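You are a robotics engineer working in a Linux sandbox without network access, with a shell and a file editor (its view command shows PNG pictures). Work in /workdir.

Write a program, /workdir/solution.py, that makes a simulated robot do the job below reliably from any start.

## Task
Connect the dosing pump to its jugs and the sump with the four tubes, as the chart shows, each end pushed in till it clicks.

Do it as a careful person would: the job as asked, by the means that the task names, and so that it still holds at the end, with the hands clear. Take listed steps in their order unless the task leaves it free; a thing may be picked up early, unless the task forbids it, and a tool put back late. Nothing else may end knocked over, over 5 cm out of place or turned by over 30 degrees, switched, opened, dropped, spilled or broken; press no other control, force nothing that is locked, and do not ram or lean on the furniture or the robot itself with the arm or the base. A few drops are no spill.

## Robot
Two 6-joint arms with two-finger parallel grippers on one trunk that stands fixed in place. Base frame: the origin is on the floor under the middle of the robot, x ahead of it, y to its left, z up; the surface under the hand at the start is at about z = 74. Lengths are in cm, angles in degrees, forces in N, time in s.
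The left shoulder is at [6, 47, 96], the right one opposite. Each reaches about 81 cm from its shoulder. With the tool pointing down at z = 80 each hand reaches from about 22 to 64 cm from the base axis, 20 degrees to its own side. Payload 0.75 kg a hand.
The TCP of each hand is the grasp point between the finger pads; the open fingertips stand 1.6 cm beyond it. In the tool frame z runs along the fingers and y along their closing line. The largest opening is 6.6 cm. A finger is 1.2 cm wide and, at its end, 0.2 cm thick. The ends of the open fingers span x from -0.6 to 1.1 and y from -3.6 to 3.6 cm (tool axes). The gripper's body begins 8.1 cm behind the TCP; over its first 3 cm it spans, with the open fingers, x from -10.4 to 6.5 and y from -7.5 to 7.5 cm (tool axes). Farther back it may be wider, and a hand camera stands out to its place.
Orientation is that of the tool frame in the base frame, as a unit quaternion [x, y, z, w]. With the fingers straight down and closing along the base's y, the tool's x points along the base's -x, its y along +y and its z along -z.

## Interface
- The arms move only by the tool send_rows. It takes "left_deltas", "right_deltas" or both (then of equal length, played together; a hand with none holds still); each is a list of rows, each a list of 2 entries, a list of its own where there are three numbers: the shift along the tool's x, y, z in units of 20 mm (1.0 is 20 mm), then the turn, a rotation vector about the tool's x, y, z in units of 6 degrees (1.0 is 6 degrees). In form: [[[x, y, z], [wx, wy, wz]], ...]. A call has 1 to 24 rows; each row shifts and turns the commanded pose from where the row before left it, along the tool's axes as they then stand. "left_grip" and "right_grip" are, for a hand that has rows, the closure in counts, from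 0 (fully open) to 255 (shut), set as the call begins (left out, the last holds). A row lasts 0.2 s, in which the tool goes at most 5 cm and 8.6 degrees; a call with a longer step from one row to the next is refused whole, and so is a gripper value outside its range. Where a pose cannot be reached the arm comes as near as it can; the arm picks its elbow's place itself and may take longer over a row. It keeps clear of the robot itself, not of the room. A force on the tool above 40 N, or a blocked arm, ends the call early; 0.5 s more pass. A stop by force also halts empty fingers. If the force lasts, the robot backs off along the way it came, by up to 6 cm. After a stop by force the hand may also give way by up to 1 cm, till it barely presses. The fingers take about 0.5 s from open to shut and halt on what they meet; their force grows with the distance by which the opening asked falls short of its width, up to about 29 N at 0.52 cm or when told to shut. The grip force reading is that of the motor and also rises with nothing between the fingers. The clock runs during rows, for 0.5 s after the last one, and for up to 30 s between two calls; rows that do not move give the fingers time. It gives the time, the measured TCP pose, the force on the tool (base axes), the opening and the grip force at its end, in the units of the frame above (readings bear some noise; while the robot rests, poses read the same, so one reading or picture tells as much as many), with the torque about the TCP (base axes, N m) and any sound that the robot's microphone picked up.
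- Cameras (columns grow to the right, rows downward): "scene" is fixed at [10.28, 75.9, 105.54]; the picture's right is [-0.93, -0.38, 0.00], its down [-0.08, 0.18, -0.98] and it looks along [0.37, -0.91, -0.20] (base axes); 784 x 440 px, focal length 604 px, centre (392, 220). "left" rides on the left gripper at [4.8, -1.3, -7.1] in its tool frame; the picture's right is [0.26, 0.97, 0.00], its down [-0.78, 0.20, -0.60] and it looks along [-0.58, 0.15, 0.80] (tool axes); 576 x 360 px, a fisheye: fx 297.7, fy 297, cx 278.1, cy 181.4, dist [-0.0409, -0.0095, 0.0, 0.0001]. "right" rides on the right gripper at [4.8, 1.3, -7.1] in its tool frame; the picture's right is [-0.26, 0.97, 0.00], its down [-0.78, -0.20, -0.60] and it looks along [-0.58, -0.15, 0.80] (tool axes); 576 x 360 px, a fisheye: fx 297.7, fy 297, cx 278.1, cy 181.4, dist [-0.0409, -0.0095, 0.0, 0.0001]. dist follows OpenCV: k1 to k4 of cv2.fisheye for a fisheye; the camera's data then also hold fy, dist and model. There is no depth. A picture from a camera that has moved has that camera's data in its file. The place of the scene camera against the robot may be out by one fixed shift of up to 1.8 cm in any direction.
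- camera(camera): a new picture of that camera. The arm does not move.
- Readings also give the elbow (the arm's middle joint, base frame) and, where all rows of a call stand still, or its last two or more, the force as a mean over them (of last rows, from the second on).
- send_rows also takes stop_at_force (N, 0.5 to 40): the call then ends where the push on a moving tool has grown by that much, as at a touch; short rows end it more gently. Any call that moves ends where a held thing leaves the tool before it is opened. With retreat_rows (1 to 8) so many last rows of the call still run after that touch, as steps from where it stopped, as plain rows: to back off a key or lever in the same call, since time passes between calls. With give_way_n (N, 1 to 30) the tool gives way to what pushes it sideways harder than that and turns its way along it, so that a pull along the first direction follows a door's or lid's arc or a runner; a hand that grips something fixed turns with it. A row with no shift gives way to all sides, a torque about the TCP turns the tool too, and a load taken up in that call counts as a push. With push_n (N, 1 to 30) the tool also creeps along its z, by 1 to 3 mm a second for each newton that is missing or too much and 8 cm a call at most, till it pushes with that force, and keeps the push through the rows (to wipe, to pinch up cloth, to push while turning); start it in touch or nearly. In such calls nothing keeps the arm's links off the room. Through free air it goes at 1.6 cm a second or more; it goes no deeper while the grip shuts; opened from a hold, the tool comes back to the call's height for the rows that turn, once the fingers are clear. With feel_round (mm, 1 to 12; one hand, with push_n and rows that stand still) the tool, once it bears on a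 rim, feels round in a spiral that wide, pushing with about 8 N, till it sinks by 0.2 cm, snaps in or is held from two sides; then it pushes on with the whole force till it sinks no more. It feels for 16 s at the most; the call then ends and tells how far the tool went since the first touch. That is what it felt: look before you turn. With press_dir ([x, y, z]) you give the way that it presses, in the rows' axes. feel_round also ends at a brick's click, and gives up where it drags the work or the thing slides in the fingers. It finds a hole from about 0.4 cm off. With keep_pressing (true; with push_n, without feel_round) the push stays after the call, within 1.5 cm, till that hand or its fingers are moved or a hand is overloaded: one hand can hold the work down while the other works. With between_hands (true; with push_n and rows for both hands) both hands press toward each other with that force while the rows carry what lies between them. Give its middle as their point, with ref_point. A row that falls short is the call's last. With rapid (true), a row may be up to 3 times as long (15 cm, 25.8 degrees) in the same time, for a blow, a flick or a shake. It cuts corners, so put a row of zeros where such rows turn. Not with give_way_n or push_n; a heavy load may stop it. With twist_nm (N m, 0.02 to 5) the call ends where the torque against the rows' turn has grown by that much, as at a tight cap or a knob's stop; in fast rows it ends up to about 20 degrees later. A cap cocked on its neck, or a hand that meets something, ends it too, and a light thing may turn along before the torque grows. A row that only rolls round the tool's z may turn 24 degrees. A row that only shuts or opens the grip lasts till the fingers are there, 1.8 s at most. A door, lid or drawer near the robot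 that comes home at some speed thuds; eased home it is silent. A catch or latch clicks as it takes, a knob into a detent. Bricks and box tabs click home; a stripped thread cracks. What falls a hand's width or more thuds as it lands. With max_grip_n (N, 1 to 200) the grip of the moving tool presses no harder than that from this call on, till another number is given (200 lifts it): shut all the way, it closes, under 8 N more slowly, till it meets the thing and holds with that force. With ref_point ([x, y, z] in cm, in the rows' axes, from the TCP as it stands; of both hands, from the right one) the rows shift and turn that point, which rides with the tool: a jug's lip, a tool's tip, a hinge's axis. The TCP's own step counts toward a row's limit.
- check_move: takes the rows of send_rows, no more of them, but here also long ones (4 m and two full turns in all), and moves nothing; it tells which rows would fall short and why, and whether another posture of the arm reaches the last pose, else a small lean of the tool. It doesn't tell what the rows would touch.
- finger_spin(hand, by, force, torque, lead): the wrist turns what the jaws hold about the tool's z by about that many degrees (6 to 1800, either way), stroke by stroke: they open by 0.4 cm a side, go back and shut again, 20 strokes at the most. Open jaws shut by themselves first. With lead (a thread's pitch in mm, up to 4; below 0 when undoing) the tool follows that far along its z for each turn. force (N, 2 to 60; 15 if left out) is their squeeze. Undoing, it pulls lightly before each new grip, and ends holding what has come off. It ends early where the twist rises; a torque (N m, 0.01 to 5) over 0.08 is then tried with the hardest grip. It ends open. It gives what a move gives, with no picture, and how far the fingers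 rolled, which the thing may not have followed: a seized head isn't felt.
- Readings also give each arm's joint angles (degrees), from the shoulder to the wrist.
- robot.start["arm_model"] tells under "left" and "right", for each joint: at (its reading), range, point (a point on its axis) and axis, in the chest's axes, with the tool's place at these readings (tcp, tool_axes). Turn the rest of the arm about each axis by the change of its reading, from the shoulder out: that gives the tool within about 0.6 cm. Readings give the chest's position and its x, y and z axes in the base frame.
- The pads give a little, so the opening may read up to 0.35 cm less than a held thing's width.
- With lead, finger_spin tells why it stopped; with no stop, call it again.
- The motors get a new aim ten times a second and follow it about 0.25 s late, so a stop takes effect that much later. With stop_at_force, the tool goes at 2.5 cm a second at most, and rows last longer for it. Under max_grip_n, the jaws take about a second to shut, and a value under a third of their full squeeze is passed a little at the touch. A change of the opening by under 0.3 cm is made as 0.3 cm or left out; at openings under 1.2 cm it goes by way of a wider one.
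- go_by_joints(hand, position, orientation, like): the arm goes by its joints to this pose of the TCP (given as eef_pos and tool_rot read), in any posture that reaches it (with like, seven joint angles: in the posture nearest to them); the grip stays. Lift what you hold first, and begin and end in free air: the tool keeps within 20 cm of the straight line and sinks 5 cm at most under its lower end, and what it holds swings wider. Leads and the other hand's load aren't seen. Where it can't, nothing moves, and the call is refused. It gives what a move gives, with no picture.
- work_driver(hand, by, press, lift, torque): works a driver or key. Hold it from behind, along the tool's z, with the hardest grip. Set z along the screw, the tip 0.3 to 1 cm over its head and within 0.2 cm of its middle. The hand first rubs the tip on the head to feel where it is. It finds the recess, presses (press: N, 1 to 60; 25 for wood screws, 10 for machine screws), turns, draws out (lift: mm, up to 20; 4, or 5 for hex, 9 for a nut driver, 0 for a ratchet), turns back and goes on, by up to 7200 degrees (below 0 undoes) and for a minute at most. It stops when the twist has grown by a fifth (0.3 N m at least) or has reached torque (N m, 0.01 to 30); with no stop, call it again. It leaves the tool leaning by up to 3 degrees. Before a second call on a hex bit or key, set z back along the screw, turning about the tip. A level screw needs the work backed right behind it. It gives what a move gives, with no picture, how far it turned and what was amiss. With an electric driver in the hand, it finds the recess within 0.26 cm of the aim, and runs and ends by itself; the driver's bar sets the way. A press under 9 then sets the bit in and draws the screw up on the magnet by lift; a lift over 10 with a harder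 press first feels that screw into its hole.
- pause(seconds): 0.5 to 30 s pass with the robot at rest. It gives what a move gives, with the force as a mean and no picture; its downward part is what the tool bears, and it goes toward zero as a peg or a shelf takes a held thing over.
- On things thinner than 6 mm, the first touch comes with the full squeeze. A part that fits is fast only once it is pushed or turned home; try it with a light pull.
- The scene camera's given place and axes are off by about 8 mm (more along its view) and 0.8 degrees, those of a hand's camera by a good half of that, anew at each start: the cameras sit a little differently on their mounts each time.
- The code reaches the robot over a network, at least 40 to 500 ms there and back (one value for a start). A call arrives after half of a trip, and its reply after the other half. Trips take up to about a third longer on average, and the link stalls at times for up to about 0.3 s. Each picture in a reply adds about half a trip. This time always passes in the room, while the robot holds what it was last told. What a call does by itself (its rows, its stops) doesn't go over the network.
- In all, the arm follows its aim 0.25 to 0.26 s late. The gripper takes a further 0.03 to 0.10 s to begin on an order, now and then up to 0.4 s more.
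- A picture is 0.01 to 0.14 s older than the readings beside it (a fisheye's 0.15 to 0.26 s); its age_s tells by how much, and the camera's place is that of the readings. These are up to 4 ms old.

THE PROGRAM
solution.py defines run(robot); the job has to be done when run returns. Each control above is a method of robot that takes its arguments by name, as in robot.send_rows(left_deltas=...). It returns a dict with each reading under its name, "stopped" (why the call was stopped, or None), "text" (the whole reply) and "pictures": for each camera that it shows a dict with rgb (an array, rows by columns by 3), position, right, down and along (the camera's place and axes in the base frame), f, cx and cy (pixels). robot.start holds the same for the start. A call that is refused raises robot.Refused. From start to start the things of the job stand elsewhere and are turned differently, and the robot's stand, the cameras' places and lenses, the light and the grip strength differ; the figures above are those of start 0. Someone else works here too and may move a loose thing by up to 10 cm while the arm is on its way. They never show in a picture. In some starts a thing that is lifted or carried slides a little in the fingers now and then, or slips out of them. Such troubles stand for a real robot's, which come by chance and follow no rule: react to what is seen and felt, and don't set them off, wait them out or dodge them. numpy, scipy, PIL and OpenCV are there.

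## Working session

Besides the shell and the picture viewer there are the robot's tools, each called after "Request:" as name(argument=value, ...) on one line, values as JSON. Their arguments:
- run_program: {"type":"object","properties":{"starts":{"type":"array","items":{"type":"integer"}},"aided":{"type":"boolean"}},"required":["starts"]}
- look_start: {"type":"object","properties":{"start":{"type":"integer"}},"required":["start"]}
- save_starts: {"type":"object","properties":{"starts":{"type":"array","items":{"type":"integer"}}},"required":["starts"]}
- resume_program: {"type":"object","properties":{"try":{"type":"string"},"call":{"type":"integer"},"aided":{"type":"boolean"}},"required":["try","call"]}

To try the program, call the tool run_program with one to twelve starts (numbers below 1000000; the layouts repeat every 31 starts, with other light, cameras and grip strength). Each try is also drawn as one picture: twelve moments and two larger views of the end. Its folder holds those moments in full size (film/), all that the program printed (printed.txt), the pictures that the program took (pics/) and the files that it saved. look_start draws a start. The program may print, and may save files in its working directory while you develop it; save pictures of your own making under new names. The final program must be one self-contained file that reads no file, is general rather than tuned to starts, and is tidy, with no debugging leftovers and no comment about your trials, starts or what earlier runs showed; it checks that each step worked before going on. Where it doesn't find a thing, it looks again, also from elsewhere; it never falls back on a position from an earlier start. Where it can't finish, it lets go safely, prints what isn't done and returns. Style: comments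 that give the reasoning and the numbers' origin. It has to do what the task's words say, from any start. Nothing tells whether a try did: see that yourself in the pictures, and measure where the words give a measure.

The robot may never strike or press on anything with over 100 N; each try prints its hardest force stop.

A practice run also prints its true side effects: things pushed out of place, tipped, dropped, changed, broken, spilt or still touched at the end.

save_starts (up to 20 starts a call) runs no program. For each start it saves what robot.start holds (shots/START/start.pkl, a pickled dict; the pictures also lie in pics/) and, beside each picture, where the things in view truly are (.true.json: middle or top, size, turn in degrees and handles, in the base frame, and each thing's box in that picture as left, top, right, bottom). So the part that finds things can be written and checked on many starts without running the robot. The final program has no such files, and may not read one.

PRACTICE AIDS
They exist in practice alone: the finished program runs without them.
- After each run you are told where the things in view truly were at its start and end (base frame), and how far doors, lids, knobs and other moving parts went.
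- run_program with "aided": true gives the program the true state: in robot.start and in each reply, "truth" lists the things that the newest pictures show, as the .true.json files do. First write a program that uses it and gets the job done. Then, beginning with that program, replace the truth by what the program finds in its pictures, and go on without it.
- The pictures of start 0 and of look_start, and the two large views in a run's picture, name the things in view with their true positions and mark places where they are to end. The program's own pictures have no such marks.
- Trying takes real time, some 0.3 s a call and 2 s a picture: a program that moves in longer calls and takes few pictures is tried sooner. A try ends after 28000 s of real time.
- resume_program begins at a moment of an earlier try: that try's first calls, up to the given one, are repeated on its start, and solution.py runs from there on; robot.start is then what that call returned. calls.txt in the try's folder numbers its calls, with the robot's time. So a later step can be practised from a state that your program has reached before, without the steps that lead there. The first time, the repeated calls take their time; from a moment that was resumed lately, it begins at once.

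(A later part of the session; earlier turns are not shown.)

```bash
cd /workdir && cat src/p5_job.py
```

```text
from p4_room import *  # PART
from dbg import note  # DEBUG

# ---------------------------------------------------------------------------------------
# The job
# ---------------------------------------------------------------------------------------

# Where the left hand looks first; the right hand does the mirror image. Each is a target, the
# distance from it, and the hand's azimuth, tilt and roll: varied, so that every joint's error shows.
SURVEY = [((36, 12, 74), 36, 0, 0, 0), ((35, -8, 74), 33, -90, 20, -90), ((50, 2, 82), 30, -50, 20, -50),
          ((51, 22, 84), 27, 0, 0, 0), ((47, 32, 84), 27, -30, 10, 60), ((51, 20, 84), 23, -100, 35, 180),
          ((50, -6, 82), 27, -90, 48, 180), ((36, -6, 74), 29, -100, 38, 180), ((31, 14, 74), 30, -110, 30, 180),
          ((46, 30, 84), 25, -90, 25, 0), ((50, -2, 82), 28, -40, 30, 0)]
OPEN = 6.6
USUAL_LEAN = 40
# A 39 cm tube hangs clear of the table from this height, and is let down this far from its port.
HANG_HEIGHT, HANG_OUT = 111.0, 11.0
# With the second plug held this high, the tube's arch stays below the hand's second camera.
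CARRY_HEIGHT = 96.0
# With one plug in that port, the other stands this far off, propped on its pin and turned aside.
REST_DISTANCE, REST_DIP, REST_TURN = 15.5, np.radians(34), 50


class PlugGone(Trouble):
    """A plug is not seen where it should be."""


class PortGone(Trouble):
    """A port is not seen where it should be."""


class Job:
    def __init__(self, robot):
        self.robot, self.room = robot, Room()
        self.left, self.right = self.arms = [Arm(robot, hand) for hand in SIDE]
        self.cameras = {arm: Camera(arm) for arm in self.arms}
        self.parked = set()

    # ---- moving and looking ----

    def go(self, arm, goal, point=ORIGIN, **options):
        """A move through free air, on the lowest arch that keeps clear of everything."""
        outline = hand_outline(arm.side, max(arm.opening, options.get("grip", 0)))
        ends = min(2.5, *(self.room.clearance(arm, q, outline) for q in (arm.q, goal)))
        best = -np.inf, None
        for forth, lift in ((0, 0), (0, 4), (0, 8), (0, 13), (0, 20), (5, 8), (9, 14), (14, 22), (-6, 10)):
            path = arm.route(arm.q, goal, point, (forth, 0, lift))
            room_left = min(self.room.clearance(arm, q, outline) for q in path) - lift / 1000
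            if room_left > best[0] and min(map(joint_margin, path)) > -8:
                best = room_left, path
            if best[0] > ends - 0.3:
                break
        if best[0] < min(ends - 0.3, 0.5):
            raise Trouble(f"no clear way for the {arm.hand} arm")
        arm.travel(best[1], **options)

    def use(self, arm):
        """Only one arm is ever over the table; the other waits by its shoulder."""
        for other in self.arms:
            if other is not arm:
                self.park(other)
        self.parked.discard(arm)

    def park(self, arm):
        if arm not in self.parked:
            goal = arm.joints_for(np.array([22.0, 42 * arm.side, 106]), FINGERS_DOWN)
            try:
                self.go(arm, goal, grip=OPEN)
            except Trouble:
                self.rise(arm, 12)
                self.go(arm, arm.joints_for(np.array([36.0, 22 * arm.side, 106]), FINGERS_DOWN), grip=OPEN)
                self.go(arm, goal)
            self.parked.add(arm)

    def look(self, arm):
        return self.cameras[arm].look()

    def viewpoint(self, arm, target, distance, azimuth, tilt, roll):
        """Joint angles that put the target just beyond the fingertips in the picture."""
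        axes = rot_z(np.radians(azimuth)) @ rot_y(-np.radians(tilt)) @ FINGERS_DOWN @ rot_z(np.radians(roll))
        sight = axes @ unit(np.array([-0.42, 0.11 * arm.side, 0.9]))
        return arm.joints_for(target - sight * distance, axes, self.cameras[arm].mount()[0]), sight

    def look_at(self, arm, target, distance, earlier=()):
        """A steep, unobstructed view of a target, from a direction unlike the earlier views'."""
        self.use(arm)
        outline, options = hand_outline(arm.side, OPEN), []
        for azimuth in range(-150, 151, 30):
            for tilt in (0, 20, 40):
                for roll in (0, 90, 180, -90) if tilt else (0,):
                    q, sight = self.viewpoint(arm, target, distance, azimuth, tilt, roll)
                    if joint_margin(q) > 5 and sight[2] < -0.75:
                        apart = min((np.degrees(np.arccos(min(1, sight @ unit(target - view.centre))))
                                     for view in earlier), default=90)
                        # From behind, a plug that hangs from a port would be seen end-on.
                        options.append((0.3 * abs(q - arm.q).max() + 3 * (1 + sight[2]) + 3 * shortfall(apart, 35, 0)
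                                        + 2 * max(0, -sight[0]), q, sight))
        for _, q, sight in sorted(options, key=lambda option: option[0]):
            line = target - sight * np.arange(7, distance, 1.0)[:, None]
            if self.room.clearance(arm, q, outline) > 4 and self.room.distance(line) > 1.5:
                self.go(arm, q, grip=OPEN)
                return self.look(arm)
        raise Trouble(f"the {arm.hand} hand has no view of {np.round(target)}")

    def nearer_arm(self, point):
        return self.left if point[1] > 0 else self.right

    # ---- finding things ----

    def survey(self):
        """Calibrates both arms and finds the jugs, the pump, the sump and the plugs."""
        calibration = Calibration(self.arms)
        for arm in self.arms:
            self.use(arm)
            for target, distance, azimuth, tilt, roll in SURVEY:
                s = arm.side
                q, _ = self.viewpoint(arm, np.array(target) * [1, s, 1], distance, azimuth * s, tilt, roll * s)
                self.go(arm, q, grip=OPEN)
                calibration.add(self.look(arm))
            calibration.add_fingertips(arm)
        miss = calibration.finish()
        note("survey", miss, [(m.kind, len(m.sightings)) for m in calibration.marks])  # DEBUG
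        note("plugs", [(m.colour, m.centre, bearing(m.axis)) for m in calibration.marks if m.kind == "plug"])  # DEBUG
        if miss > 1.5:
            raise Trouble("the pictures do not agree with each other")
        self.room.plugs = [Plug(m.colour, m.centre, m.axis) for m in calibration.marks
                           if m.kind == "plug" and len(m.sightings) > 1]
        missing = [thing for thing in self.room.things if not thing.locate(calibration.marks)]
        # The things stand in a row from left to right, which says where to look for one.
        for thing, y in zip(self.room.things, (26, 13, -5, -27)):
            if thing in missing:
                self.find_thing(thing, np.array([50.0, y, thing.top]))
        x, y, _ = self.room.pump.position
        self.room.walls.append((x + 13, x + 40, y - 25, y + 25, 101))

    def find_thing(self, thing, around):
        """Looks for a thing from several sides, at a place first and then round about it."""
        calibration, views = Calibration(self.arms, freedom=0.02), []
        for shift in ((0, 0), (0, 0), (0, 9), (0, -9), (7, 0), (-7, 0), (0, 9), (0, -9)):
            target = around + [*shift, 0]
            try:
                views.append(self.look_at(self.nearer_arm(around), target, 28, views[-2:]))
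            except Trouble:
                continue
            calibration.add(views[-1])
            calibration.finish()
            if thing.locate(calibration.marks):
                return
        raise Trouble(f"the {thing.name} is not to be found")

    def find_new(self, colour, expected, count):
        """So many free plugs, the nearest to a place, that belong to none of the tubes still waiting.
        The other tube of a colour lies the opposite way round, even if it has been pushed."""
        views, best, arm = [], [], self.nearer_arm(expected)
        seated = [port.centre for port in self.room.ports if port.taken]
        nearby = [expected[:2] + shift for shift in ((0, 0), (0, 0), (0, 0), (0, 8), (0, -8), (7, 0), (-5, 0))]
        elsewhere = sorted(([x, y] for x in (29, 41, 55) for y in range(-39, 40, 13)),
                           key=lambda place: np.linalg.norm(place - expected[:2]))
        for place in nearby + elsewhere:
            target = np.r_[place, self.room.floor(np.r_[place, 0]) + 1]
            if abs(target[1]) > 12:
                arm = self.nearer_arm(target)
            try:
                views.append(self.look_at(arm, target, 27, views[-2:]))
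            except Trouble:
                continue
            plugs = [p for p in see_plugs(views[-6:], colour, target)
                     if all(np.linalg.norm(p.centre - centre) > 2.5 for centre in seated)
                     and not any(old.colour == colour and np.linalg.norm(p.centre - old.centre) < 12
                                 and p.axis @ old.axis > 0.7 for old in self.room.plugs)]
            note("new?", [(p.centre, p.axis, p.score) for p in plugs])  # DEBUG
            best = max(plugs, best, key=len)
            if len(best) >= (count if len(views) < 5 else 1):
                return sorted(best, key=lambda p: np.linalg.norm(p.centre - expected))[:count]
        raise Trouble(f"the {colour} plug is not to be found")

    # ---- taking a plug and laying it down ----

    def pick(self, arm, plug, lean, roll, opening):
        """Takes a plug and lifts it a little. Returns how it lies in the fingers."""
        self.use(arm)
        known, views = plug, []
        spread = (1, 1, 0.1, 15, 2) if abs(plug.axis[2]) < 0.1 else (1, 1, 0.5, 15, 15)
        for height in (11, 5):
            axes = pick_axes(plug, lean, roll)
            goal = arm.joints_for(plug.at(GRIP_ALONG) + pick_way(axes) * height, axes, GRIP_POINT)
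            if joint_margin(goal) < 0:
                continue
            self.go(arm, goal, GRIP_POINT, grip=OPEN if height > 6 else opening, rest=2)
            view = self.look(arm)
            # A plug that stands steeply comes into the picture only when the hand is low.
            if not view.shows(plug.at(BODY_FRONT)):
                continue
            views.append(view)
            guesses = [plug]
            if len(views) == 1:
                guesses += find_plugs(views[0], plug.colour, [np.degrees(plug.dip)],
                                      plug.centre[2] - rest_height(plug.dip), (plug.centre, 1.8), 0.25)[:2]
            plug = max((fit_plug(views, guess, UP, spread, (6, 4, 3, 2, 1.5, 1.5)) for guess in guesses),
                       key=lambda fit: fit.score - 0.15 * np.linalg.norm(fit.centre - known.centre))
            note("pick view", plug.centre - known.centre, plug.axis, plug.score, plug=plug)  # DEBUG
            if plug.score < 0.45 or plug.axis @ known.axis < 0.9 or np.linalg.norm(plug.centre - known.centre) > 1.4:
                raise PlugGone("the plug does not lie as it did")
        axes, place = pick_axes(plug, lean, roll), plug.at(GRIP_ALONG)
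        points = place + (hand_outline(arm.side, opening) - GRIP_POINT) @ axes.T
        way = pick_way(axes)
        lift = above_floor(points, self.room.floor(plug.centre), way)
        if self.room.distance(points + lift, table=False, loose=False) < 0.1:
            raise Trouble("the plug lies nearer to something than it seemed")
        place = place + lift
        arm.move(place + way * 2.5, axes, GRIP_POINT)
        for height, near_enough in ((1.3, 0.4), (0.5, 0.3), (0, 0.08)):
            # Friction alone can leave the hand half a centimetre off, but not twice running.
            for _ in range(2):
                arm.nudge(place + way * height, GRIP_POINT, free=height > 0)
                miss = np.linalg.norm(arm.pose(GRIP_POINT)[0] - place - way * height)
                if miss < near_enough:
                    break
            note("down", height, _, miss)  # DEBUG
            if miss > 0.55:
                raise Trouble("the hand met something on its way down")
        position, now = arm.pose()
        held = plug.moved(-now.T @ position, now.T)
        arm.set_grip(0)
        # The pads close on the plug's sides, which centres it and squares it between them.
        held = Plug(plug.colour, held.centre * [1, 0, 1], unit(held.axis * [1, 0, 1]))
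        note("closed", arm.opening, held.centre, held.axis)  # DEBUG
        arm.move(place + way * 4, axes, GRIP_POINT)
        return Hold(arm, held, self.look(arm))

    def draw_back(self, arm, distance):
        """Draws the fingers back along their length, if the arm reaches there."""
        position, axes = arm.pose()
        goal = arm.joints_for(position - axes[:, 2] * distance, axes)
        if joint_margin(goal) > 0:
            arm.travel(arm.route(arm.q, goal, ORIGIN), step=1.5)

    def let_go(self, arm, upward=False):
        """Opens just enough to clear the plug and draws back. A hand that came down from above leaves
        upward, too: if a fitted tube's arch has sunk toward the robot, the camera stands inside it,
        and going straight back would drag the jug and the pump along."""
        arm.relax()
        arm.set_grip(2.6)
        self.draw_back(arm, 3)
        if upward:
            self.rise(arm, CARRY_HEIGHT - arm.pose(GRIP_POINT)[0][2])
        self.draw_back(arm, 6)

    def rise(self, arm, height):
        """Goes straight up, as far toward that height as the arm reaches."""
        position, axes = arm.pose()
        for part in (1, 0.6, 0.3):
            goal = arm.joints_for(position + UP * height * part, axes)
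            if joint_margin(goal) > 0 and abs(goal - arm.q).max() < 1:
                arm.travel(arm.route(arm.q, goal, ORIGIN), step=2.5)
                return

    def lay_down(self, arm, held, port, lead, mate=None):
        """Lays the held plug on the table, in the open, where the usual grasp can take it to a
        port, and not across its mate if that still lies beside it."""
        now = held.moved(*arm.pose())
        lean = np.degrees(np.arcsin(held.axis[2]))
        spots = []
        for x in range(26, 44, 2):
            for y in np.arange(-12, 13, 3) + np.clip(now.centre[1], -26, 26):
                for swing in (0, 15, -15, *range(30, 331, 30)):
                    laid = Plug(held.colour, np.array([x, y, TABLE + BODY_RADIUS]), heading(bearing(now.axis) + swing))
                    cost = np.linalg.norm((laid.centre - now.centre)[:2]) / 15 - laid.axis @ now.axis
                    if lead.anchor is not None:
                        span = (laid.centre - lead.anchor) * [1, 1, 0]
                        cost += shortfall(-np.linalg.norm(span), -18, -25) - 2 * laid.axis @ unit(span)
                    if mate is not None:
                        cost += shortfall(lead.curl * side_offset(laid, mate), 4, 2)
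                    spots.append((cost, laid))
        options = []
        for cost, laid in sorted(spots, key=lambda spot: spot[0])[:250]:
            cost += 2 * shortfall(self.room.distance(np.array([laid.at(-1), laid.at(2)]), table=False), 4, 1.5)
< truncated lines 278-348 >
...ry_over(self, arm, hold, port, azimuth):
        """Brings a tube's second plug over its port. The hand's second camera stands out along the
        tube; carried low, it could dive under the tube's arch and drag the jug along by it."""
        self.rise(arm, CARRY_HEIGHT - arm.pose(GRIP_POINT)[0][2])
        for height in (CARRY_HEIGHT, CARRY_HEIGHT - 3):
            place = np.r_[(port.centre - heading(azimuth) * 3)[:2], height]
            goal = arm.joints_for(place, upright_axes(hold.plug, azimuth), GRIP_POINT)
            if joint_margin(goal) > 0:
                return self.go(arm, goal, GRIP_POINT, step=2.5)

    def see_port(self, view, port, centre, search):
        """The port's ring in a close view, which measures it from the same place as the pin."""
        on_jug = port.thing.kind == "jug"
        if search:
            seen = [view.on_plane(view.project(c), port.thing.top)
                    for *look, c in find_rings(view, centre[:2] - 4, centre[:2] + 4) if look == [port.colour, on_jug]]
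            centre = next((c for c in seen if np.linalg.norm(c - centre) < 1.5), centre)
        fitted, share = fit_ring([view], port.colour, on_jug, centre, (0.3, 0.3, 0.15), (6, 4, 2, 2, 1.5))
        if not search:
            # From lower down the ring is a thin ellipse, which tells little about its distance.
            ahead = unit((centre - view.centre) * [1, 1, 0])
            fitted = fitted - 0.75 * ahead * ((fitted - centre) @ ahead)
        note("ring", fitted - port.centre, share)  # DEBUG
        if share < 0.4:
            raise PortGone(f"the {port.name} is not where it was")
        return fitted

    def approach(self, arm, hold, port, azimuths):
        """Brings the pin close over the ring, from another side if a tube hides it. The camera
        sees the ring only from behind or from very near, just beyond the pin."""
        for azimuth in azimuths:
            ahead, centre = heading(azimuth), port.centre
            note("insert", port.name, arm.hand, azimuth)  # DEBUG
            try:
                self.go(arm, arm.joints_for(centre + UP * 5.5 - ahead * 3, upright_axes(hold.plug, azimuth), hold.tip),
                        hold.tip, step=2.5)
                for back, height in ((3, 3.5), (0, 1.8)):
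                    arm.move(centre + UP * height - ahead * back, upright_axes(hold.plug, azimuth), hold.tip,
                             step=1.5, rest=2)
                    view = self.look(arm)
                    hold.update(view)
                    centre = self.see_port(view, port, centre, back > 0)
                return azimuth, centre
            except PortGone:
                if azimuth == azimuths[-1]:
                    raise
                self.rise(arm, 3)

    def insert(self, arm, hold, port, azimuths):
        """Sets the pin into the hole by sight and presses the plug home."""
        azimuth, centre = self.approach(arm, hold, port, azimuths)
        ahead, arm.heard = heading(azimuth), ""
        # The pin finds the hole from about 0.15 cm off. The pictures tell least along the line
        # of sight, so further attempts vary that first.
        for forth, aside in ((0, 0), (-0.2, 0), (0.2, 0), (-0.38, 0), (0, 0.2), (0, -0.2), (0.38, 0)):
            if (arm.pose()[1] @ hold.plug.axis)[2] > -np.cos(np.radians(2)):
                arm.move(centre + UP * 1.8, upright_axes(hold.plug, azimuth), hold.tip, step=1)
            for height in (1.2, 0.8):
                arm.nudge(centre + UP * height, hold.tip, rest=2)
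            view = self.look(arm)
            hold.update(view)
            centre = self.see_port(view, port, centre, False)
            target = centre + ahead * forth + np.cross(UP, ahead) * aside
            for height in (0.5, 0.25, 0.1, -0.05):
                arm.nudge(target + UP * height, hold.tip, free=height > 0.2)
            note("at", forth, aside, arm.pose(hold.tip)[0] - centre, arm.pose()[1] @ hold.plug.axis)  # DEBUG
            if self.enter(arm, hold.tip, port, target):
                self.press(arm, hold.tip, port, target, (16, 19, 22, 25))
                if "snap" not in arm.heard:
                    self.push_on_shoulder(arm, hold.plug, port, target, azimuth)
                port.clicked = "snap" in arm.heard
                return
            arm.relax()
            arm.nudge(centre + UP * 0.6, hold.tip, free=False)
        raise Trouble(f"the plug does not go into the {port.name}")

    def enter(self, arm, tip, port, centre):
        """Presses lightly and tells whether the pin is in the hole. There it sinks 0.3 to 0.5 cm
        deep, by 0.1 cm or more as the push grows; on the rim it stays where it is."""
        first = self.press(arm, tip, port, centre, (3,))
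        depth = self.press(arm, tip, port, centre, (5, 7))
        # Once in, the pin grips hard enough to lift a jug, so it is never drawn out again.
        port.taken = depth > min(0.22, first + 0.15)
        if port.taken:
            depth = self.press(arm, tip, port, centre, (10, 13))
        port.taken = "snap" in arm.heard or (port.taken and depth > max(0.3, first + 0.06))
        return port.taken

    def press(self, arm, tip, port, centre, forces):
        """Presses with each force in turn, till the click or till the pin seems to be deeper
        than it can go. Returns how deep it is."""
        axes, depth = arm.pose()[1], centre[2] - arm.pose(tip)[0][2]
        for force in forces:
            push = -UP * force
            if port.thing.kind == "pump":
                # The pump's ports stand 1.5 cm out over its foot and 8 cm above it. Its weight
                # holds it against some 15 N; the rest of the push leans backward by that ratio.
                push = push + rot_z(port.thing.yaw)[:, 0] * max(0, force - 15) * 1.5 / 8
            # A straight plug clicks by about 19 N. One that stands 5 degrees askew jams, so from
            # there on it is also rocked about its pin, the one way it can swing in the fingers.
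            for rock in (0,) if force < 19 else (0, -4, 4):
                if "snap" in arm.heard or depth > SEATED_DEPTH + 0.3:
                    return depth
                arm.press(centre - UP * (depth + 0.15), axes @ rot_y(np.radians(rock)), tip, push)
                depth = centre[2] - arm.pose(tip)[0][2]
                note("press", force, arm.pose(tip)[0] - centre, arm.force, arm.heard)  # DEBUG
        return depth

    def push_on_shoulder(self, arm, held, port, centre, azimuth):
        """For a plug that slides in the fingers before it clicks. They take it anew by its thin
        tail and bear on the body's shoulder below."""
        # The fingers' lowest corner lies 0.95 cm below the grip point and has to pass the tail.
        tip = GRIP_POINT + held.axis * (0.95 - SHOULDER_AT + PIN_TIP) + np.cross([0, 1, 0], held.axis) * 0.3
        depth = 0.35
        for _ in range(4):
            note("shoulder", depth)  # DEBUG
            arm.relax()
            arm.set_grip(2.4)
            arm.move(centre + UP * 0.5, upright_axes(held, azimuth), tip, step=0.8)
            for _ in range(2):
                arm.nudge(centre - UP * depth, tip, rest=2)
            arm.set_grip(0)
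            note("tail", arm.opening)  # DEBUG
            if arm.opening < TAIL_RADIUS / 2:
                port.taken = False
                raise Trouble(f"the plug does not stand in the {port.name}")
            if abs(arm.opening - 2 * TAIL_RADIUS) > 0.3:
                # They have closed on the tube above the tail, or on the body below it.
                depth += 0.3 * np.sign(2 * TAIL_RADIUS - arm.opening)
                continue
            self.press(arm, tip, port, centre, (6, 12, 16, 19, 23, 27, 30))
            if "snap" in arm.heard:
                return

    # ---- one tube ----

    def choose(self, plugs, port, anchor, second, attempt):
        """The best arm, plug, grasp and lead for a port, and whether that grasp will do for putting
        the plug in. One that lies too near something is taken more steeply and laid in the open;
        that detour counts for more as the attempts run out."""
        ways, waiting, detour = [], self.room.plugs, 4 + 2 * max(0, attempt - 2)
        for plug, mate in zip(plugs, plugs[::-1]):
            lead, odd = Lead(anchor), 0
            if second:
                curl = np.sign(side_offset(plug, mate))
                # The arm on the port's own side, reaching inward, needs the curl of the other sign.
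                lead, odd = Lead(self.rest_place(port, second, curl), curl), curl == port.side
            self.room.plugs = waiting + plugs
            ways += [(1.5 * odd + cost, arm, plug, grasp, lead, True)
                     for cost, arm, grasp in self.ways_to_connect(plug, port, lead, (USUAL_LEAN, 33, 47))]
            ways += [(3 * odd + detour + cost + ((lean - 20) / 40) ** 2, arm, plug, (lean, *grasp), lead, False)
                     for arm in self.arms
                     for cost, lean, *grasp in pick_options(self.room, arm, plug, (40, 30, 20, 10, 0, -10))]
            self.room.plugs = waiting
        if not ways:
            raise Trouble(f"the {port.colour} plug lies where it cannot be taken")
        note("way", port.name, *[(w[0], w[1].hand, w[2].centre, w[2].axis, w[3], w[5], w[4].curl) for w in [min(ways, key=lambda w: w[0])]])  # DEBUG
        return min(ways, key=lambda way: way[0])[1:]

    def recover(self, arm, hold, port, lead):
        """Empties the hand after a mishap. Returns where the plug is likely to be."""
        place = arm.pose(GRIP_POINT)[0]
        try:
            arm.relax()
            if hold is not None and HELD_WIDTH / 2 < arm.opening < 2:
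                self.rise(arm, 5)
                return self.lay_down(arm, hold.plug, port, lead)
            if arm.opening < 2:
                if place[2] < TABLE + 8:
                    arm.move(place - UP * max(0, place[2] - TABLE - 2.5), arm.pose()[1], GRIP_POINT, step=1)
                self.let_go(arm)
            self.rise(arm, 8)
        except Trouble as trouble:
            print(f"{port.name}: {trouble}")
            self.free_hands()
        return place

    def attach(self, port, plugs, around, anchor=None, second=None):
        """Gets one of a tube's free plugs into a port; if none is known, they are sought around
        a place. The tube's other end is either in a port already (the anchor) or still has to
        go to the second port. Returns where that end is."""
        self.room.failed = []
        for attempt in range(8):
            count = 2 if second else 1
            if len(plugs) != count:
                plugs = self.find_new(port.colour, plugs[0].centre if plugs else around, count)
            try:
                arm, plug, grasp, lead, direct = self.choose(plugs, port, anchor, second, attempt)
            except Trouble as trouble:
                print(f"{port.name}: {trouble}")
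                plugs, around = [], plugs[0].centre
                continue
            # A free plug of this tube shows that one which did not click has come out again.
            port.taken = False
            mate, plugs, hold = next((p for p in plugs if p is not plug), None), [], None
            try:
                hold = self.pick(arm, plug, *grasp)
                options = lead.rank(insert_options(self.room, arm, hold.plug, port), port, grasp[1])
                if not (direct and options and hold.firm):
                    around = self.lay_down(arm, hold.plug, port, lead, mate)
                    continue
                azimuths = [options[0][1]] + [a for _, a in options if abs(a - options[0][1]) >= 30][:1]
                if second:
                    self.lay_out_mate(arm, hold, port, azimuths[0], lead.toward)
                else:
                    self.carry_over(arm, hold, port, azimuths[0])
                self.insert(arm, hold, port, azimuths)
            except Trouble as trouble:
                print(f"{port.name}: {trouble}")
                # A plug that has merely been moved speaks against the grasp only if that keeps happening.
                if hold is None and (attempt > 1 or not isinstance(trouble, PlugGone)):
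                    self.room.failed.append((arm, *grasp[:2]))
                if not port.taken:
                    around = self.recover(arm, hold, port, lead)
                    if isinstance(trouble, PortGone):
                        self.find_thing(port.thing, port.centre)
                    continue
            self.let_go(arm, upward=not second)
            return lead.toward
        raise Trouble(f"no plug could be put into the {port.name}")

    def connect(self, first, second, plugs):
        """Fits those ends of a tube that have not clicked in yet."""
        self.room.plugs = [p for p in self.room.plugs if p not in plugs]
        around = second.centre - [15, 0, 0]
        if not (first.taken or second.taken):
            around = self.attach(first, plugs, around, second=second)
        for port, other in ((second, first), (first, second)):
            if not port.clicked:
                self.attach(port, [], around, anchor=other.centre)

    # ---- the whole job ----

    def free_hands(self):
        for arm in self.arms:
            try:
                if arm.opening < 2:
                    self.let_go(arm)
                self.park(arm)
            except Trouble as trouble:
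                print(f"The {arm.hand} hand stays where it is: {trouble}")

    def plan(self):
        """The tubes to fit as (first port, second port, plugs). Two tubes lie on each side, their
        plugs pointing inward. A hand comes to a jug or the sump from its own side, so the inner
        port is served first: a tube standing in the outer one would be in its way."""
        room = self.room
        a_in, a_out, b_in, b_out = room.pump.ports
        lines = [(room.buffer.ports[0], b_in), (room.calcium.ports[0], a_in),
                 (room.sump.ports[0], a_out), (room.sump.ports[1], b_out)]
        return [(first, second, [p for p in room.plugs if p.colour == first.colour and p.axis[1] * first.side < 0])
                for first, second in lines]


def run(robot):
    job = Job(robot)
    try:
        job.survey()
        # The second round fits whatever the first has left undone.
        for _ in range(2):
            for first, second, plugs in job.plan():
                try:
                    job.connect(first, second, plugs)
                except Trouble as trouble:
                    print(f"Leaving the tube from the {first.name} to the {second.name}: {trouble}")
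                    job.free_hands()
    except Trouble as trouble:
        print(f"Giving up: {trouble}")
    job.free_hands()
    missing = [port.name for port in job.room.ports if not port.clicked]
    print("No plug has clicked into: " + ", ".join(missing) if missing else "All eight plugs clicked home.")
```

```bash
cd /workdir && sed -n 255,350p src/p5_job.py
```

```text
                arm.travel(arm.route(arm.q, goal, ORIGIN), step=2.5)
                return

    def lay_down(self, arm, held, port, lead, mate=None):
        """Lays the held plug on the table, in the open, where the usual grasp can take it to a
        port, and not across its mate if that still lies beside it."""
        now = held.moved(*arm.pose())
        lean = np.degrees(np.arcsin(held.axis[2]))
        spots = []
        for x in range(26, 44, 2):
            for y in np.arange(-12, 13, 3) + np.clip(now.centre[1], -26, 26):
                for swing in (0, 15, -15, *range(30, 331, 30)):
                    laid = Plug(held.colour, np.array([x, y, TABLE + BODY_RADIUS]), heading(bearing(now.axis) + swing))
                    cost = np.linalg.norm((laid.centre - now.centre)[:2]) / 15 - laid.axis @ now.axis
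                    if lead.anchor is not None:
                        span = (laid.centre - lead.anchor) * [1, 1, 0]
                        cost += shortfall(-np.linalg.norm(span), -18, -25) - 2 * laid.axis @ unit(span)
                    if mate is not None:
                        cost += shortfall(lead.curl * side_offset(laid, mate), 4, 2)
                    spots.append((cost, laid))
        options = []
        for cost, laid in sorted(spots, key=lambda spot: spot[0])[:250]:
            cost += 2 * shortfall(self.room.distance(np.array([laid.at(-1), laid.at(2)]), table=False), 4, 1.5)
            if cost == np.inf or any(cost > option[0] for option in options):
                continue
            puts = pick_options(self.room, arm, laid, [np.clip(lean, -15, 42)])
            if puts:
                ways = self.ways_to_connect(laid, port, lead, [USUAL_LEAN])
                options.append((cost + puts[0][0] + (ways[0][0] if ways else 9), laid, puts[0][1:3]))
        if not options:
            raise Trouble("there is no room to lay the plug down")
        _, laid, grasp = min(options, key=lambda option: option[0])
        note("lay down", laid.centre, laid.axis, grasp)  # DEBUG
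        axes = pick_axes(laid, *grasp)
        self.go(arm, arm.joints_for(laid.centre + UP * 3, axes, held.centre), held.centre, step=2)
        arm.move(laid.centre + UP * 0.5, axes, held.centre, step=1)
        self.let_go(arm)
        return laid.centre

    # ---- putting a plug into a port ----

    def rest_place(self, first, second, curl):
        """Where a tube's free end should come to lie once the other is in the first port: in
        the open, where some arm can take it and bring it to the second port."""
        options = []
        for angle in range(-20, 41, 10):
            centre = first.centre + heading(180 + first.side * angle) * REST_DISTANCE
            centre[2] = TABLE + rest_height(REST_DIP)
            axis = heading(180 + first.side * angle + curl * REST_TURN) * np.cos(REST_DIP) - UP * np.sin(REST_DIP)
            ways = self.ways_to_connect(Plug(first.colour, centre, axis), second, Lead(first.centre), [USUAL_LEAN])
            # The table ends at about x = 21, and the plug first touches down 6 cm farther out.
            crowding = ((max(0, 10 - self.room.distance(centre[None] + UP, table=False, loose=False)) / 3) ** 2
                        + (max(0, 5 - self.room.tube_distance(centre[None])) / 5) ** 2
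                        + (max(0, 31 - centre[0]) / 2) ** 2)
            options.append((min(ways[0][0] if ways else 3, 3) + crowding + ((angle - 10) / 20) ** 2, tuple(centre)))
        return np.array(min(options)[1])

    def ways_to_connect(self, plug, port, lead, leans):
        """Ways to take a plug to a port as (cost, arm, (lean, roll, opening)), best first."""
        ways = []
        for arm in self.arms:
            for lean in leans:
                picks = pick_options(self.room, arm, plug, [lean])
                puts = picks and insert_options(self.room, arm, ideal_hold(plug.colour, lean), port)
                if puts:
                    cost, grasp = min((cost + lead.rank(puts, port, grasp[1])[0][0], grasp) for cost, *grasp in picks)
                    ways.append((cost + ((lean - USUAL_LEAN) / 12) ** 2, arm, grasp))
        return sorted(ways, key=lambda way: way[0])

    def lay_out_mate(self, arm, hold, port, azimuth, rest):
        """Lifts the whole tube by the held plug and sets its free end down at its place of rest.
        A tube arches to the side that its plug's tail last leaned to, and the arch then follows
        any turn of the upright plug. So the hand does all its turning first, high up in the
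        open, and comes down with the tail leaning toward that place."""
        away = unit((rest - port.centre) * [1, 1, 0])
        over = np.r_[(port.centre + away * HANG_OUT)[:2], HANG_HEIGHT]
        clear = np.array([31.0, arm.side * max(arm.side * over[1], 10), HANG_HEIGHT])
        hinge = np.cross(unit((clear - SHOULDER[arm.hand]) * [1, 1, 0]), UP)
        # Each stage lists its orientations by preference; the first within reach is taken.
        tilts = [turn(hinge * tilt) for tilt in (0, 0.2, 0.4, 0.6)]
        stages = [(clear, [tilt @ rot_z(np.radians(tail)) @ FINGERS_DOWN for tilt in tilts], 1)
                  for tail in (bearing(-arm.pose()[1] @ hold.plug.axis), azimuth)]
        leaning = [turn(np.cross(UP, away) * lean) @ upright_axes(hold.plug, azimuth) for lean in (0.9, 0.7, 0.5, 0.3)]
        stages += [(clear, leaning, 3), (over, leaning, 6), (port.centre + away * 5 + UP * 8, leaning, 1)]
        self.rise(arm, 12)
        for place, orientations, pause in stages:
            for axes in orientations:
                goal = arm.joints_for(place, axes, GRIP_POINT)
                if joint_margin(goal) > 3 and (place is clear or abs(goal - arm.q).max() < 2):
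                    self.go(arm, goal, GRIP_POINT, step=2, rest=pause)
                    note("hang", place, bearing(away), [a is axes for a in orientations].index(True), np.degrees(arm.q))  # DEBUG
                    break

    def carry_over(self, arm, hold, port, azimuth):
        """Brings a tube's second plug over its port. The hand's second camera stands out along the
        tube; carried low, it could dive under the tube's arch and drag the jug along by it."""
```

```bash
cd /workdir && sed -n 150,344p src/p4_room.py
```

```text
    def clearance(self, arm, q, outline):
        position, axes = arm.pose(ORIGIN, q)
        return min(self.distance(position + outline @ axes.T), body_distance(arm, q, outline))


# The fingers hold a plug by the middle of its body, near their tips, so that they stay off the
# table when taking it and off the port when it is home.
GRIP_POINT = np.array([0.02, 0.0, 1.0])
GRIP_ALONG = 0.45
HELD_WIDTH, SEATED_DEPTH = 1.38, 0.9


def pick_axes(plug, lean, roll):
    downward = unit(-UP + plug.axis * plug.axis[2])
    return grasp_axes(plug.axis, turn(plug.axis * np.radians(roll)) @ downward, lean)


def pick_way(axes):
    """The steepest way up that keeps a plug midway between the fingers, clear of them and in sight."""
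    return unit(UP - axes[:, 1] * axes[2, 1])


def above_floor(points, floor, way):
    """The shift along a way up that keeps these points just off the floor."""
    return way * max(0, floor + 0.08 - points[:, 2].min()) / way[2]


def side_offset(plug, mate):
    """How far the mate lies along the closing line of fingers that take the plug."""
    return (mate.centre - plug.centre) @ pick_axes(plug, 0, 0)[:, 1]


def ideal_hold(colour, lean):
    """The plug in the tool frame, if it is taken exactly as meant."""
    axis = np.array([np.cos(np.radians(lean)), 0, np.sin(np.radians(lean))])
    return Plug(colour, GRIP_POINT - GRIP_ALONG * axis, axis)


def upright_axes(held, azimuth):
    """Tool axes at which the held plug points straight down and the fingers to that azimuth."""
    across, level = unit(UP - held.axis * held.axis[2]), heading(azimuth)
    return (np.column_stack([-UP, level, np.cross(-UP, level)])
            @ np.array([held.axis, across, np.cross(held.axis, across)]))


def shortfall(value, good, least):
    """A cost: 0 from a good value up, 1 at the least that will do, endless below."""
    return np.inf if value < least else max(0, (good - value) / (good - least)) ** 2


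def cross_edges(view, plug):
    """The band's two edges and the tail's end, which show even in deep shadow: their pixels,
    their normals, and how far along those the picture has them (NaN where it has not)."""
    found = []
    for kind in (0, 1, 4):
        image, points, tangents, outward = plug_edges(view, plug)[kind]
        pixels, normals = view.project(points), view.normals(points, tangents, outward)[0]
        offset, steepness = find_edges(image, pixels, normals, 5)
        found.append(np.column_stack([pixels, normals, np.where(steepness > 1.5, offset, np.nan)]))
    found = np.vstack(found)
    return found[:, :2], found[:, 2:4], found[:, 4]


class Hold:
    """How a plug lies in the fingers, in the tool frame, kept up to date from the pictures."""

    def __init__(self, arm, expected, view):
        self.arm, view = arm, view.in_tool_frame()
        self.check_grip()
        # It may slide along the pads and swing between them, but hardly toward either. Each start
        # is a slide, the first search widths, and the margin by which its fit has to be better.
        starts = [(0, (), 0), (0, (16, 12, 8), 0.05)] + [(slide, (8,), 0.12) for slide in (-1, -0.5, 0.5, 1, 1.5)]
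        fits = [fit_plug([view], Plug(expected.colour, expected.at(slide), expected.axis), np.array([0, 1.0, 0]),
                         (0.5, 0.4, 0.08, 10, 2), (*wide, 5, 3, 2, 1.5, 1.5)) for slide, wide, _ in starts]
        self.plug = self.first = plug = fits[np.argmax([fit.score - start[2] for fit, start in zip(fits, starts)])]
        self.edges = cross_edges(view, plug)[2]
        note("held", plug.centre, plug.axis, [f.score for f in fits], plug=plug.moved(*arm.pose()))  # DEBUG
        if plug.score < 0.4:
            raise Trouble("the plug lies askew in the fingers")

    @property
    def tip(self):
        return self.plug.at(PIN_TIP)

    @property
    def firm(self):
        """Whether the pads lie on the body. Coming down, the hand can push the plug off by its tube."""
        return abs((GRIP_POINT - self.plug.centre) @ self.plug.axis - GRIP_ALONG) < 0.6

    def check_grip(self):
        if abs(self.arm.opening - HELD_WIDTH) > 0.3:
            raise Trouble("the plug is not in the fingers")

    def shifted(self, swing, slide):
        plug = Plug(self.first.colour, self.first.at(slide) - GRIP_POINT, self.first.axis)
        return plug.moved(GRIP_POINT, rot_y(swing))

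    def update(self, view):
        """The first fit, against the plain table, is better than any in the shadow over a port.
        So only the edges' shifts since then are used. The hanging tube often swings the plug by
        some 5 degrees, which shifts the band alone; a slide shifts the tail's end as well."""
        self.check_grip()
        view, results = view.in_tool_frame(), []
        for slide in (0, 0.14, -0.14, 0.28, -0.28, 0.42, -0.42):
            pixels, normals, offsets = cross_edges(view, self.shifted(0, slide))
            misses = np.nan_to_num(offsets - self.edges, nan=99)
            rows = np.column_stack([((cross_edges(view, self.shifted(*step))[0] - pixels) * normals).sum(1) * 100
                                    for step in np.eye(2) / 100 + [0, slide]])
            spread = (0.15, 0.3) if slide or 1.3 < abs(np.median(misses[-4:])) < 9 else (0.08, 0.015)
            change = robust_step(rows, misses, np.ones(len(rows)), np.diag(1 / np.array(spread)), np.zeros(2), 1.0)
            results.append((np.mean(abs(misses - rows @ change) < 1), tuple(change + [0, slide])))
            if results[-1][0] > 0.65:
                break
        share, change = max(results)
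        note("hold change", np.degrees(change[0]), change[1], share)  # DEBUG
        if share < 0.4:
            raise Trouble("the plug has slipped in the fingers")
        self.plug = self.shifted(*change)


def pick_options(room, arm, plug, leans):
    """Ways to take a plug as (cost, lean, roll, opening), best first."""
    options, floor = [], room.floor(plug.centre)
    for lean in leans:
        for roll in (0, 10, -10, 17, -17, 24, -24, 35, -35):
            axes, place = pick_axes(plug, lean, roll), plug.at(GRIP_ALONG)
            way = pick_way(axes)
            q, above = (arm.joints_for(place + way * h, axes, GRIP_POINT) for h in (0, 8))
            reach = shortfall(min(joint_margin(q), joint_margin(above)), 15, 2)
            if reach == np.inf or abs(q - above).max() > 1:
                continue
            for opening in (3.2, 2.4, 2.0):
                outline = hand_outline(arm.side, opening)
                points = place + (outline - GRIP_POINT) @ axes.T
                # Fingertips that would meet the table can take the plug a little higher instead.
                low = 2 * shortfall(points[:, 2].min() - floor, 0.15, -0.33)
                rest = shortfall(points[outline[:, 2] < -4, 2].min() - floor, 1.5, 0.6)
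                points = points + above_floor(points, floor, way)
                # Another loose plug may be brushed aside by a fingertip, if there is no better way.
                swept = np.vstack([points + way * h for h in (0, 1, 4, 8)])
                fingers = np.tile(outline[:, 2] > -4, 4)
                finger_gap, gap = (room.distance(swept[part], table=False, loose=False) for part in (fingers, ~fingers))
                gap = min(gap, body_distance(arm, q, outline) - 0.4)
                near = shortfall(finger_gap, 1.0, 0.15) + shortfall(gap, 1.8, 0.7)
                # After a failed grasp, take another one, and one with more room round the hand.
                caution = 1.5 * room.failed.count((arm, lean, roll)) + len(room.failed) * max(0, 3.5 - gap)
                cost = (reach + low + rest + 2 * near + 6 * shortfall(room.plug_distance(swept, plug), 0.6, -0.4)
                        + (roll / 30) ** 2 + 0.5 * (3.2 - opening) ** 2 + caution)
                if cost < np.inf:
                    options.append((cost, lean, roll, opening))
    return sorted(options)


class Lead:
    """How a plug's tube has to run once the plug is in. With the other end in a port already it
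    runs to that anchor. Otherwise it should come down at a place of rest, and it curls to the
    side of the fingers (+1 or -1) on which it lay: a tube keeps its bend."""

    def __init__(self, toward, curl=0):
        self.toward, self.curl = toward, curl
        self.anchor = None if curl else toward

    def rank(self, options, port, roll):
        """Sorts ways to put the plug in, if it was taken with that roll. The tube should not pass
        back over the hand. It should curl 10 to 40 degrees past its place of rest, on the side
        away from the hand: bent the other way, its arch falls over."""
        way, ranked = bearing(self.toward - port.centre), []
        for cost, azimuth in options:
            cost += 2 * max(0, 0.5 - np.cos(np.radians(azimuth - way))) ** 2
            if self.curl:
                past = 90 + self.curl * np.degrees(wrap(np.radians(azimuth + roll - way)))
                cost += min((max(0, abs(past - 25) - 15) / 20) ** 2, 8)
            ranked.append((cost, azimuth))
        return sorted(ranked)


def insert_options(room, arm, held, port):
    """Ways to put a held plug into a port as (cost, azimuth)."""
    options, tip = [], held.at(PIN_TIP)
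    outline = hand_outline(arm.side, 2.6)
    fingers = outline[:, 2] > -3
    for azimuth in range(-130, 131, 10):
        axes = upright_axes(held, azimuth)
        place = port.centre - UP * SEATED_DEPTH
        q, above = (arm.joints_for(place + UP * h, axes, tip) for h in (0, 7))
        reach = shortfall(min(joint_margin(q), joint_margin(above)), 20, 3)
        if reach == np.inf or abs(q - above).max() > 1:
            continue
        points = place + (outline - tip) @ axes.T
        cost = (reach + shortfall(room.distance(points[fingers], skip=port), 0.5, 0.0)
                + 2 * shortfall(room.distance(points[~fingers], skip=port), 2.0, 0.4))
        if cost < np.inf:
            options.append((cost, azimuth))
    return options
```

```bash
cd /workdir && sed -n 1,312p src/p1_arm.py | sed -n 130,312p; ls runs/046_start423 runs/046_start423/film; sed -n 112,130p runs/046_start423/calls.txt | cut -c1-200
```

```text
# ---------------------------------------------------------------------------------------
# One arm
# ---------------------------------------------------------------------------------------

# Friction lets each joint rest anywhere in a band round its aim. These are the bands' widths,
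# where they lie under the arm's own weight, and the joints' stiffness (N m per radian), as
# the joint and force readings show them.
BAND = np.radians([0.55, 1.15, 0.9, 0.35, 0.25, 0.8])
BAND_MIDDLE = np.radians([0.0, -0.5, -0.3, 0.0, -0.3, 0.0])
STIFFNESS = np.array([90.0, 215.0, 180.0, 50.0, 100.0, 10.0])


class Trouble(Exception):
    """A step did not work; the message says which."""


class Arm:
    """Moves one arm in true coordinates, allowing for its calibration and its friction."""

    def __init__(self, robot, hand):
        self.robot, self.hand, self.side = robot, hand, SIDE[hand]
        # Joint offsets (6), the camera's shift (3) and turn (3) on its mount, the stand's shift (3).
        self.errors = np.zeros(15)
        self.band_middle = BAND_MIDDLE.copy()
        self.heard = ""
        self.read(robot.start)
        self.take_measured_as_command()

    def read(self, reply):
        """Joint readings come in steps of 0.1 degrees, the TCP in steps of 0.1 mm: fuse them."""
        hand = self.hand
        self.read_position = np.array(reply[hand + "_eef_pos"])
        self.read_axes = Rotation.from_quat(reply[hand + "_tool_rot"]).as_matrix()
        q = np.radians(reply[hand + "_joint angles"])[[0, 1, 3, 4, 5, 6]]
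        q *= [-self.side, 1, 1, -self.side, 1, -self.side]
        position, axes = forward(hand, q)
        miss = np.r_[self.read_position - position, turn_vector(self.read_axes @ axes.T)]
        weight = np.repeat([1 / 0.005, 1 / 0.0007], 3)
        system = np.vstack([jacobian(hand, q) * weight[:, None], np.eye(6) / 0.0005])
        self.q = q + np.linalg.lstsq(system, np.r_[miss * weight, np.zeros(6)], rcond=None)[0]
        self.opening = reply[hand + "_grip_width"]
        self.force = np.array(reply[hand + "_wrist_force"])  # DEBUG

    def take_measured_as_command(self):
        self.command = self.q.copy()
        self.command_position, self.command_axes = self.read_position, self.read_axes

    def pose(self, point=ORIGIN, q=None):
        """Where a point of the tool truly is, and the tool's true axes."""
        position, axes = forward(self.hand, (self.q if q is None else q) + self.errors[:6])
        return position + self.errors[12:] + axes @ point, axes

    def joints_for(self, position, axes, point=ORIGIN):
        """The joint readings at which that point of the tool truly has this pose."""
        return inverse(self.hand, position - axes @ point - self.errors[12:], axes) - self.errors[:6]

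    def send(self, poses, grip=None, free=True, must_arrive=True, **options):
        """Plays commanded poses as rows. In free air, the joints that moved show one edge of
        their friction band, which keeps the estimate of the band up to date."""
        before = self.q
        if grip is not None:
            options[self.hand + "_grip"] = int(np.clip(255 * (1 - grip / 6.6), 0, 255))
        for first in range(0, len(poses), 24):
            rows = []
            for position, axes in poses[first:first + 24]:
                # The robot takes shifts in steps of 0.1 mm, so the rest is carried over.
                shift = np.round(self.command_axes.T @ (position - self.command_position), 2)
                spin = np.degrees(turn_vector(self.command_axes.T @ axes))
                rows.append([(shift / 2).tolist(), (spin / 6).tolist()])
                self.command_position = self.command_position + self.command_axes @ shift
                self.command_axes = axes
            try:
                reply = self.robot.send_rows(**{self.hand + "_deltas": rows}, **options)
            except self.robot.Refused as refusal:
                self.take_measured_as_command()
                raise Trouble(f"a move of the {self.hand} arm was refused: {refusal}")
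            self.read(reply)
            self.heard += " ".join(line for line in reply["text"].splitlines() if "heard" in line)
            if reply["stopped"] or "out of reach" in reply["text"]:
                self.take_measured_as_command()
                if reply["stopped"] or must_arrive:
                    raise Trouble(f"the {self.hand} arm stopped: {reply['stopped'] or 'out of reach'}")
        self.command = inverse(self.hand, self.command_position, self.command_axes)
        if free:
            lead, moved = self.command - self.q, self.q - before
            trust = np.select([abs(moved) > 0.02, abs(moved) > 0.002], [1.0, 0.6])
            middle = self.band_middle + trust * (lead - np.sign(moved) * BAND / 2 - self.band_middle)
            self.band_middle = np.clip(middle, lead - BAND / 2 - 0.001, lead + BAND / 2 + 0.001)

    def follow(self, commands, step=3.6, rest=1, **options):
        """Goes through a list of joint aims in rows of at most step cm and 7.5 degrees."""
        poses, last = [], self.command
        for command in commands:
            count = 1
            while True:
                part = [forward(self.hand, last + (command - last) * t) for t in np.linspace(0, 1, count + 1)]
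                if all(np.linalg.norm(b[0] - a[0]) <= step and np.trace(a[1].T @ b[1]) > 1 + 2 * np.cos(0.13)
                       for a, b in zip(part, part[1:])) and abs(command - last).max() < 0.2 * count:
                    break
                count += 1
            poses += part[1:]
            last = command
        self.send(poses + poses[-1:] * rest, **options)

    def aim_for(self, q, sense):
        """The aim at which the joints, going in this sense, come to rest at q."""
        return q + self.band_middle + np.clip(sense / 0.003, -1, 1) * BAND / 2

    def route(self, start, goal, point, bow=ORIGIN):
        """Joint angles from start to goal that keep a point of the tool on a straight line (or
        on an arch, that far off it), while the wrist turns the way its joints allow."""
        (a, _), (b, _) = self.pose(point, start), self.pose(point, goal)
        count = int(max(np.linalg.norm(b - a) / 3.0, abs(goal - start).max() / 0.12)) + 1
        path = []
        for t in np.linspace(0, 1, count + 1)[1:]:
            q = start + (goal - start) * t
            target = a + (b - a) * t + np.array(bow) * np.sin(np.pi * t)
            for _ in range(4):
                # Damped steps of the three large joints stay smooth near the end of the reach.
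                j = jacobian(self.hand, q, point)[:3, :3]
                q[:3] += np.linalg.solve(j.T @ j + 9 * np.eye(3), j.T @ (target - self.pose(point, q)[0]))
            q[2] = max(q[2], min(start[2], goal[2], np.radians(22)))
            path.append(q)
        return path

    def travel(self, path, **options):
        previous = path[-2] if len(path) > 1 else self.q
        aims = [q + self.band_middle for q in path[:-1]] + [self.aim_for(path[-1], path[-1] - previous)]
        self.follow(aims, **options)

    def move(self, position, axes, point=ORIGIN, **options):
        goal = self.joints_for(position, axes, point)
        if joint_margin(goal) < 0:
            raise Trouble(f"the {self.hand} arm cannot reach {np.round(position)}")
        self.travel(self.route(self.q, goal, point), **options)

    def nudge(self, target, point, step=0.6, rest=1, **options):
        """A fine move of a point of the tool. Any change of the commanded orientation stirs the
        wrist by some tenths of a degree, so only the position is commanded, and chosen such
        that the joints, with their friction bands, end with the point on the target."""
        wrist_jacobian = jacobian(self.hand, self.q, np.array([0, 0, -HAND]))[:3, :3]
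        wanted, expected, best = self.q.copy(), self.q, None
        for damping in (1, 1, 1, 0.5, 0.5, 0.5, 0.5, 0.5):
            wanted[:3] += damping * np.linalg.solve(wrist_jacobian, target - self.pose(point, expected)[0])
            sense = (wanted - self.q) / 0.0006
            aim = wanted + self.band_middle + np.where(abs(sense) > 1, np.sign(sense), 0.6 * sense) * BAND / 2
            position, axes = forward(self.hand, aim)
            position = position + (self.command_axes - axes)[:, 2] * HAND
            aim = inverse(self.hand, position, self.command_axes) - self.band_middle
            expected = np.clip(self.q, aim - BAND / 2, aim + BAND / 2)
            miss = np.linalg.norm((target - self.pose(point, expected)[0]) * [1, 1, 0.5])
            if best is None or miss < best[0]:
                best = miss, position
        way = best[1] - self.command_position
        count = int(np.linalg.norm(way) / step) + 1
        poses = [(self.command_position + way * (i + 1) / count, self.command_axes) for i in range(count)]
        self.send(poses + poses[-1:] * rest, **options)

    def press(self, position, axes, point, force):
        """Holds a pose and pushes with a force (N, mostly down). The arm is far softer one way than
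        another, so each joint is wound up by its own share of the load; a plain move
        downward would push sideways nearly as hard as down."""
        q = self.joints_for(position, axes, point)
        sense = self.joints_for(position - UP, axes, point) - q
        torque = jacobian(self.hand, q, point)[:3].T @ force / 100
        self.follow([self.aim_for(q, sense) + torque / STIFFNESS], step=0.4, rest=3, free=False)

    def relax(self):
        """Takes the load off by aiming at where the joints are."""
        self.follow([self.q + self.band_middle], step=0.8, free=False, must_arrive=False)

    def set_grip(self, opening):
        self.send([(self.command_position, self.command_axes)] * 4, grip=opening, free=False, must_arrive=False)


def grasp_axes(along, across, lean):
    """Tool axes for holding a plug whose pin points `along`: the fingers point `across` it,
    leaning by `lean` degrees toward the pin, which lies on the camera's side."""
    c, s = np.cos(np.radians(lean)), np.sin(np.radians(lean))
    x, z = along * c - across * s, along * s + across * c
    return np.column_stack([x, np.cross(z, x), z])


runs/046_start423:
calls.txt
film
film.png
log.pkl
notes.txt
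pics
printed.txt
solution.py
state.pkl

runs/046_start423/film:
00_0s.png
01_24s.png
02_67s.png
03_96s.png
04_144s.png
05_184s.png
06_259s.png
07_325s.png
08_450s.png
09_554s.png
10_729s.png
11_787s.png
112 216.3 s camera
113 217.7 s send_rows
114 219.4 s send_rows
115 220.7 s send_rows
116 222.0 s send_rows
117 223.2 s send_rows
118 224.9 s send_rows
119 226.2 s send_rows
120 226.4 s camera
121 232.2 s send_rows
122 234.0 s send_rows
123 235.5 s send_rows
124 237.0 s send_rows
125 242.9 s send_rows
126 244.6 s send_rows
127 245.7 s send_rows
128 247.3 s send_rows
129 249.0 s send_rows
130 250.9 s send_rows
```

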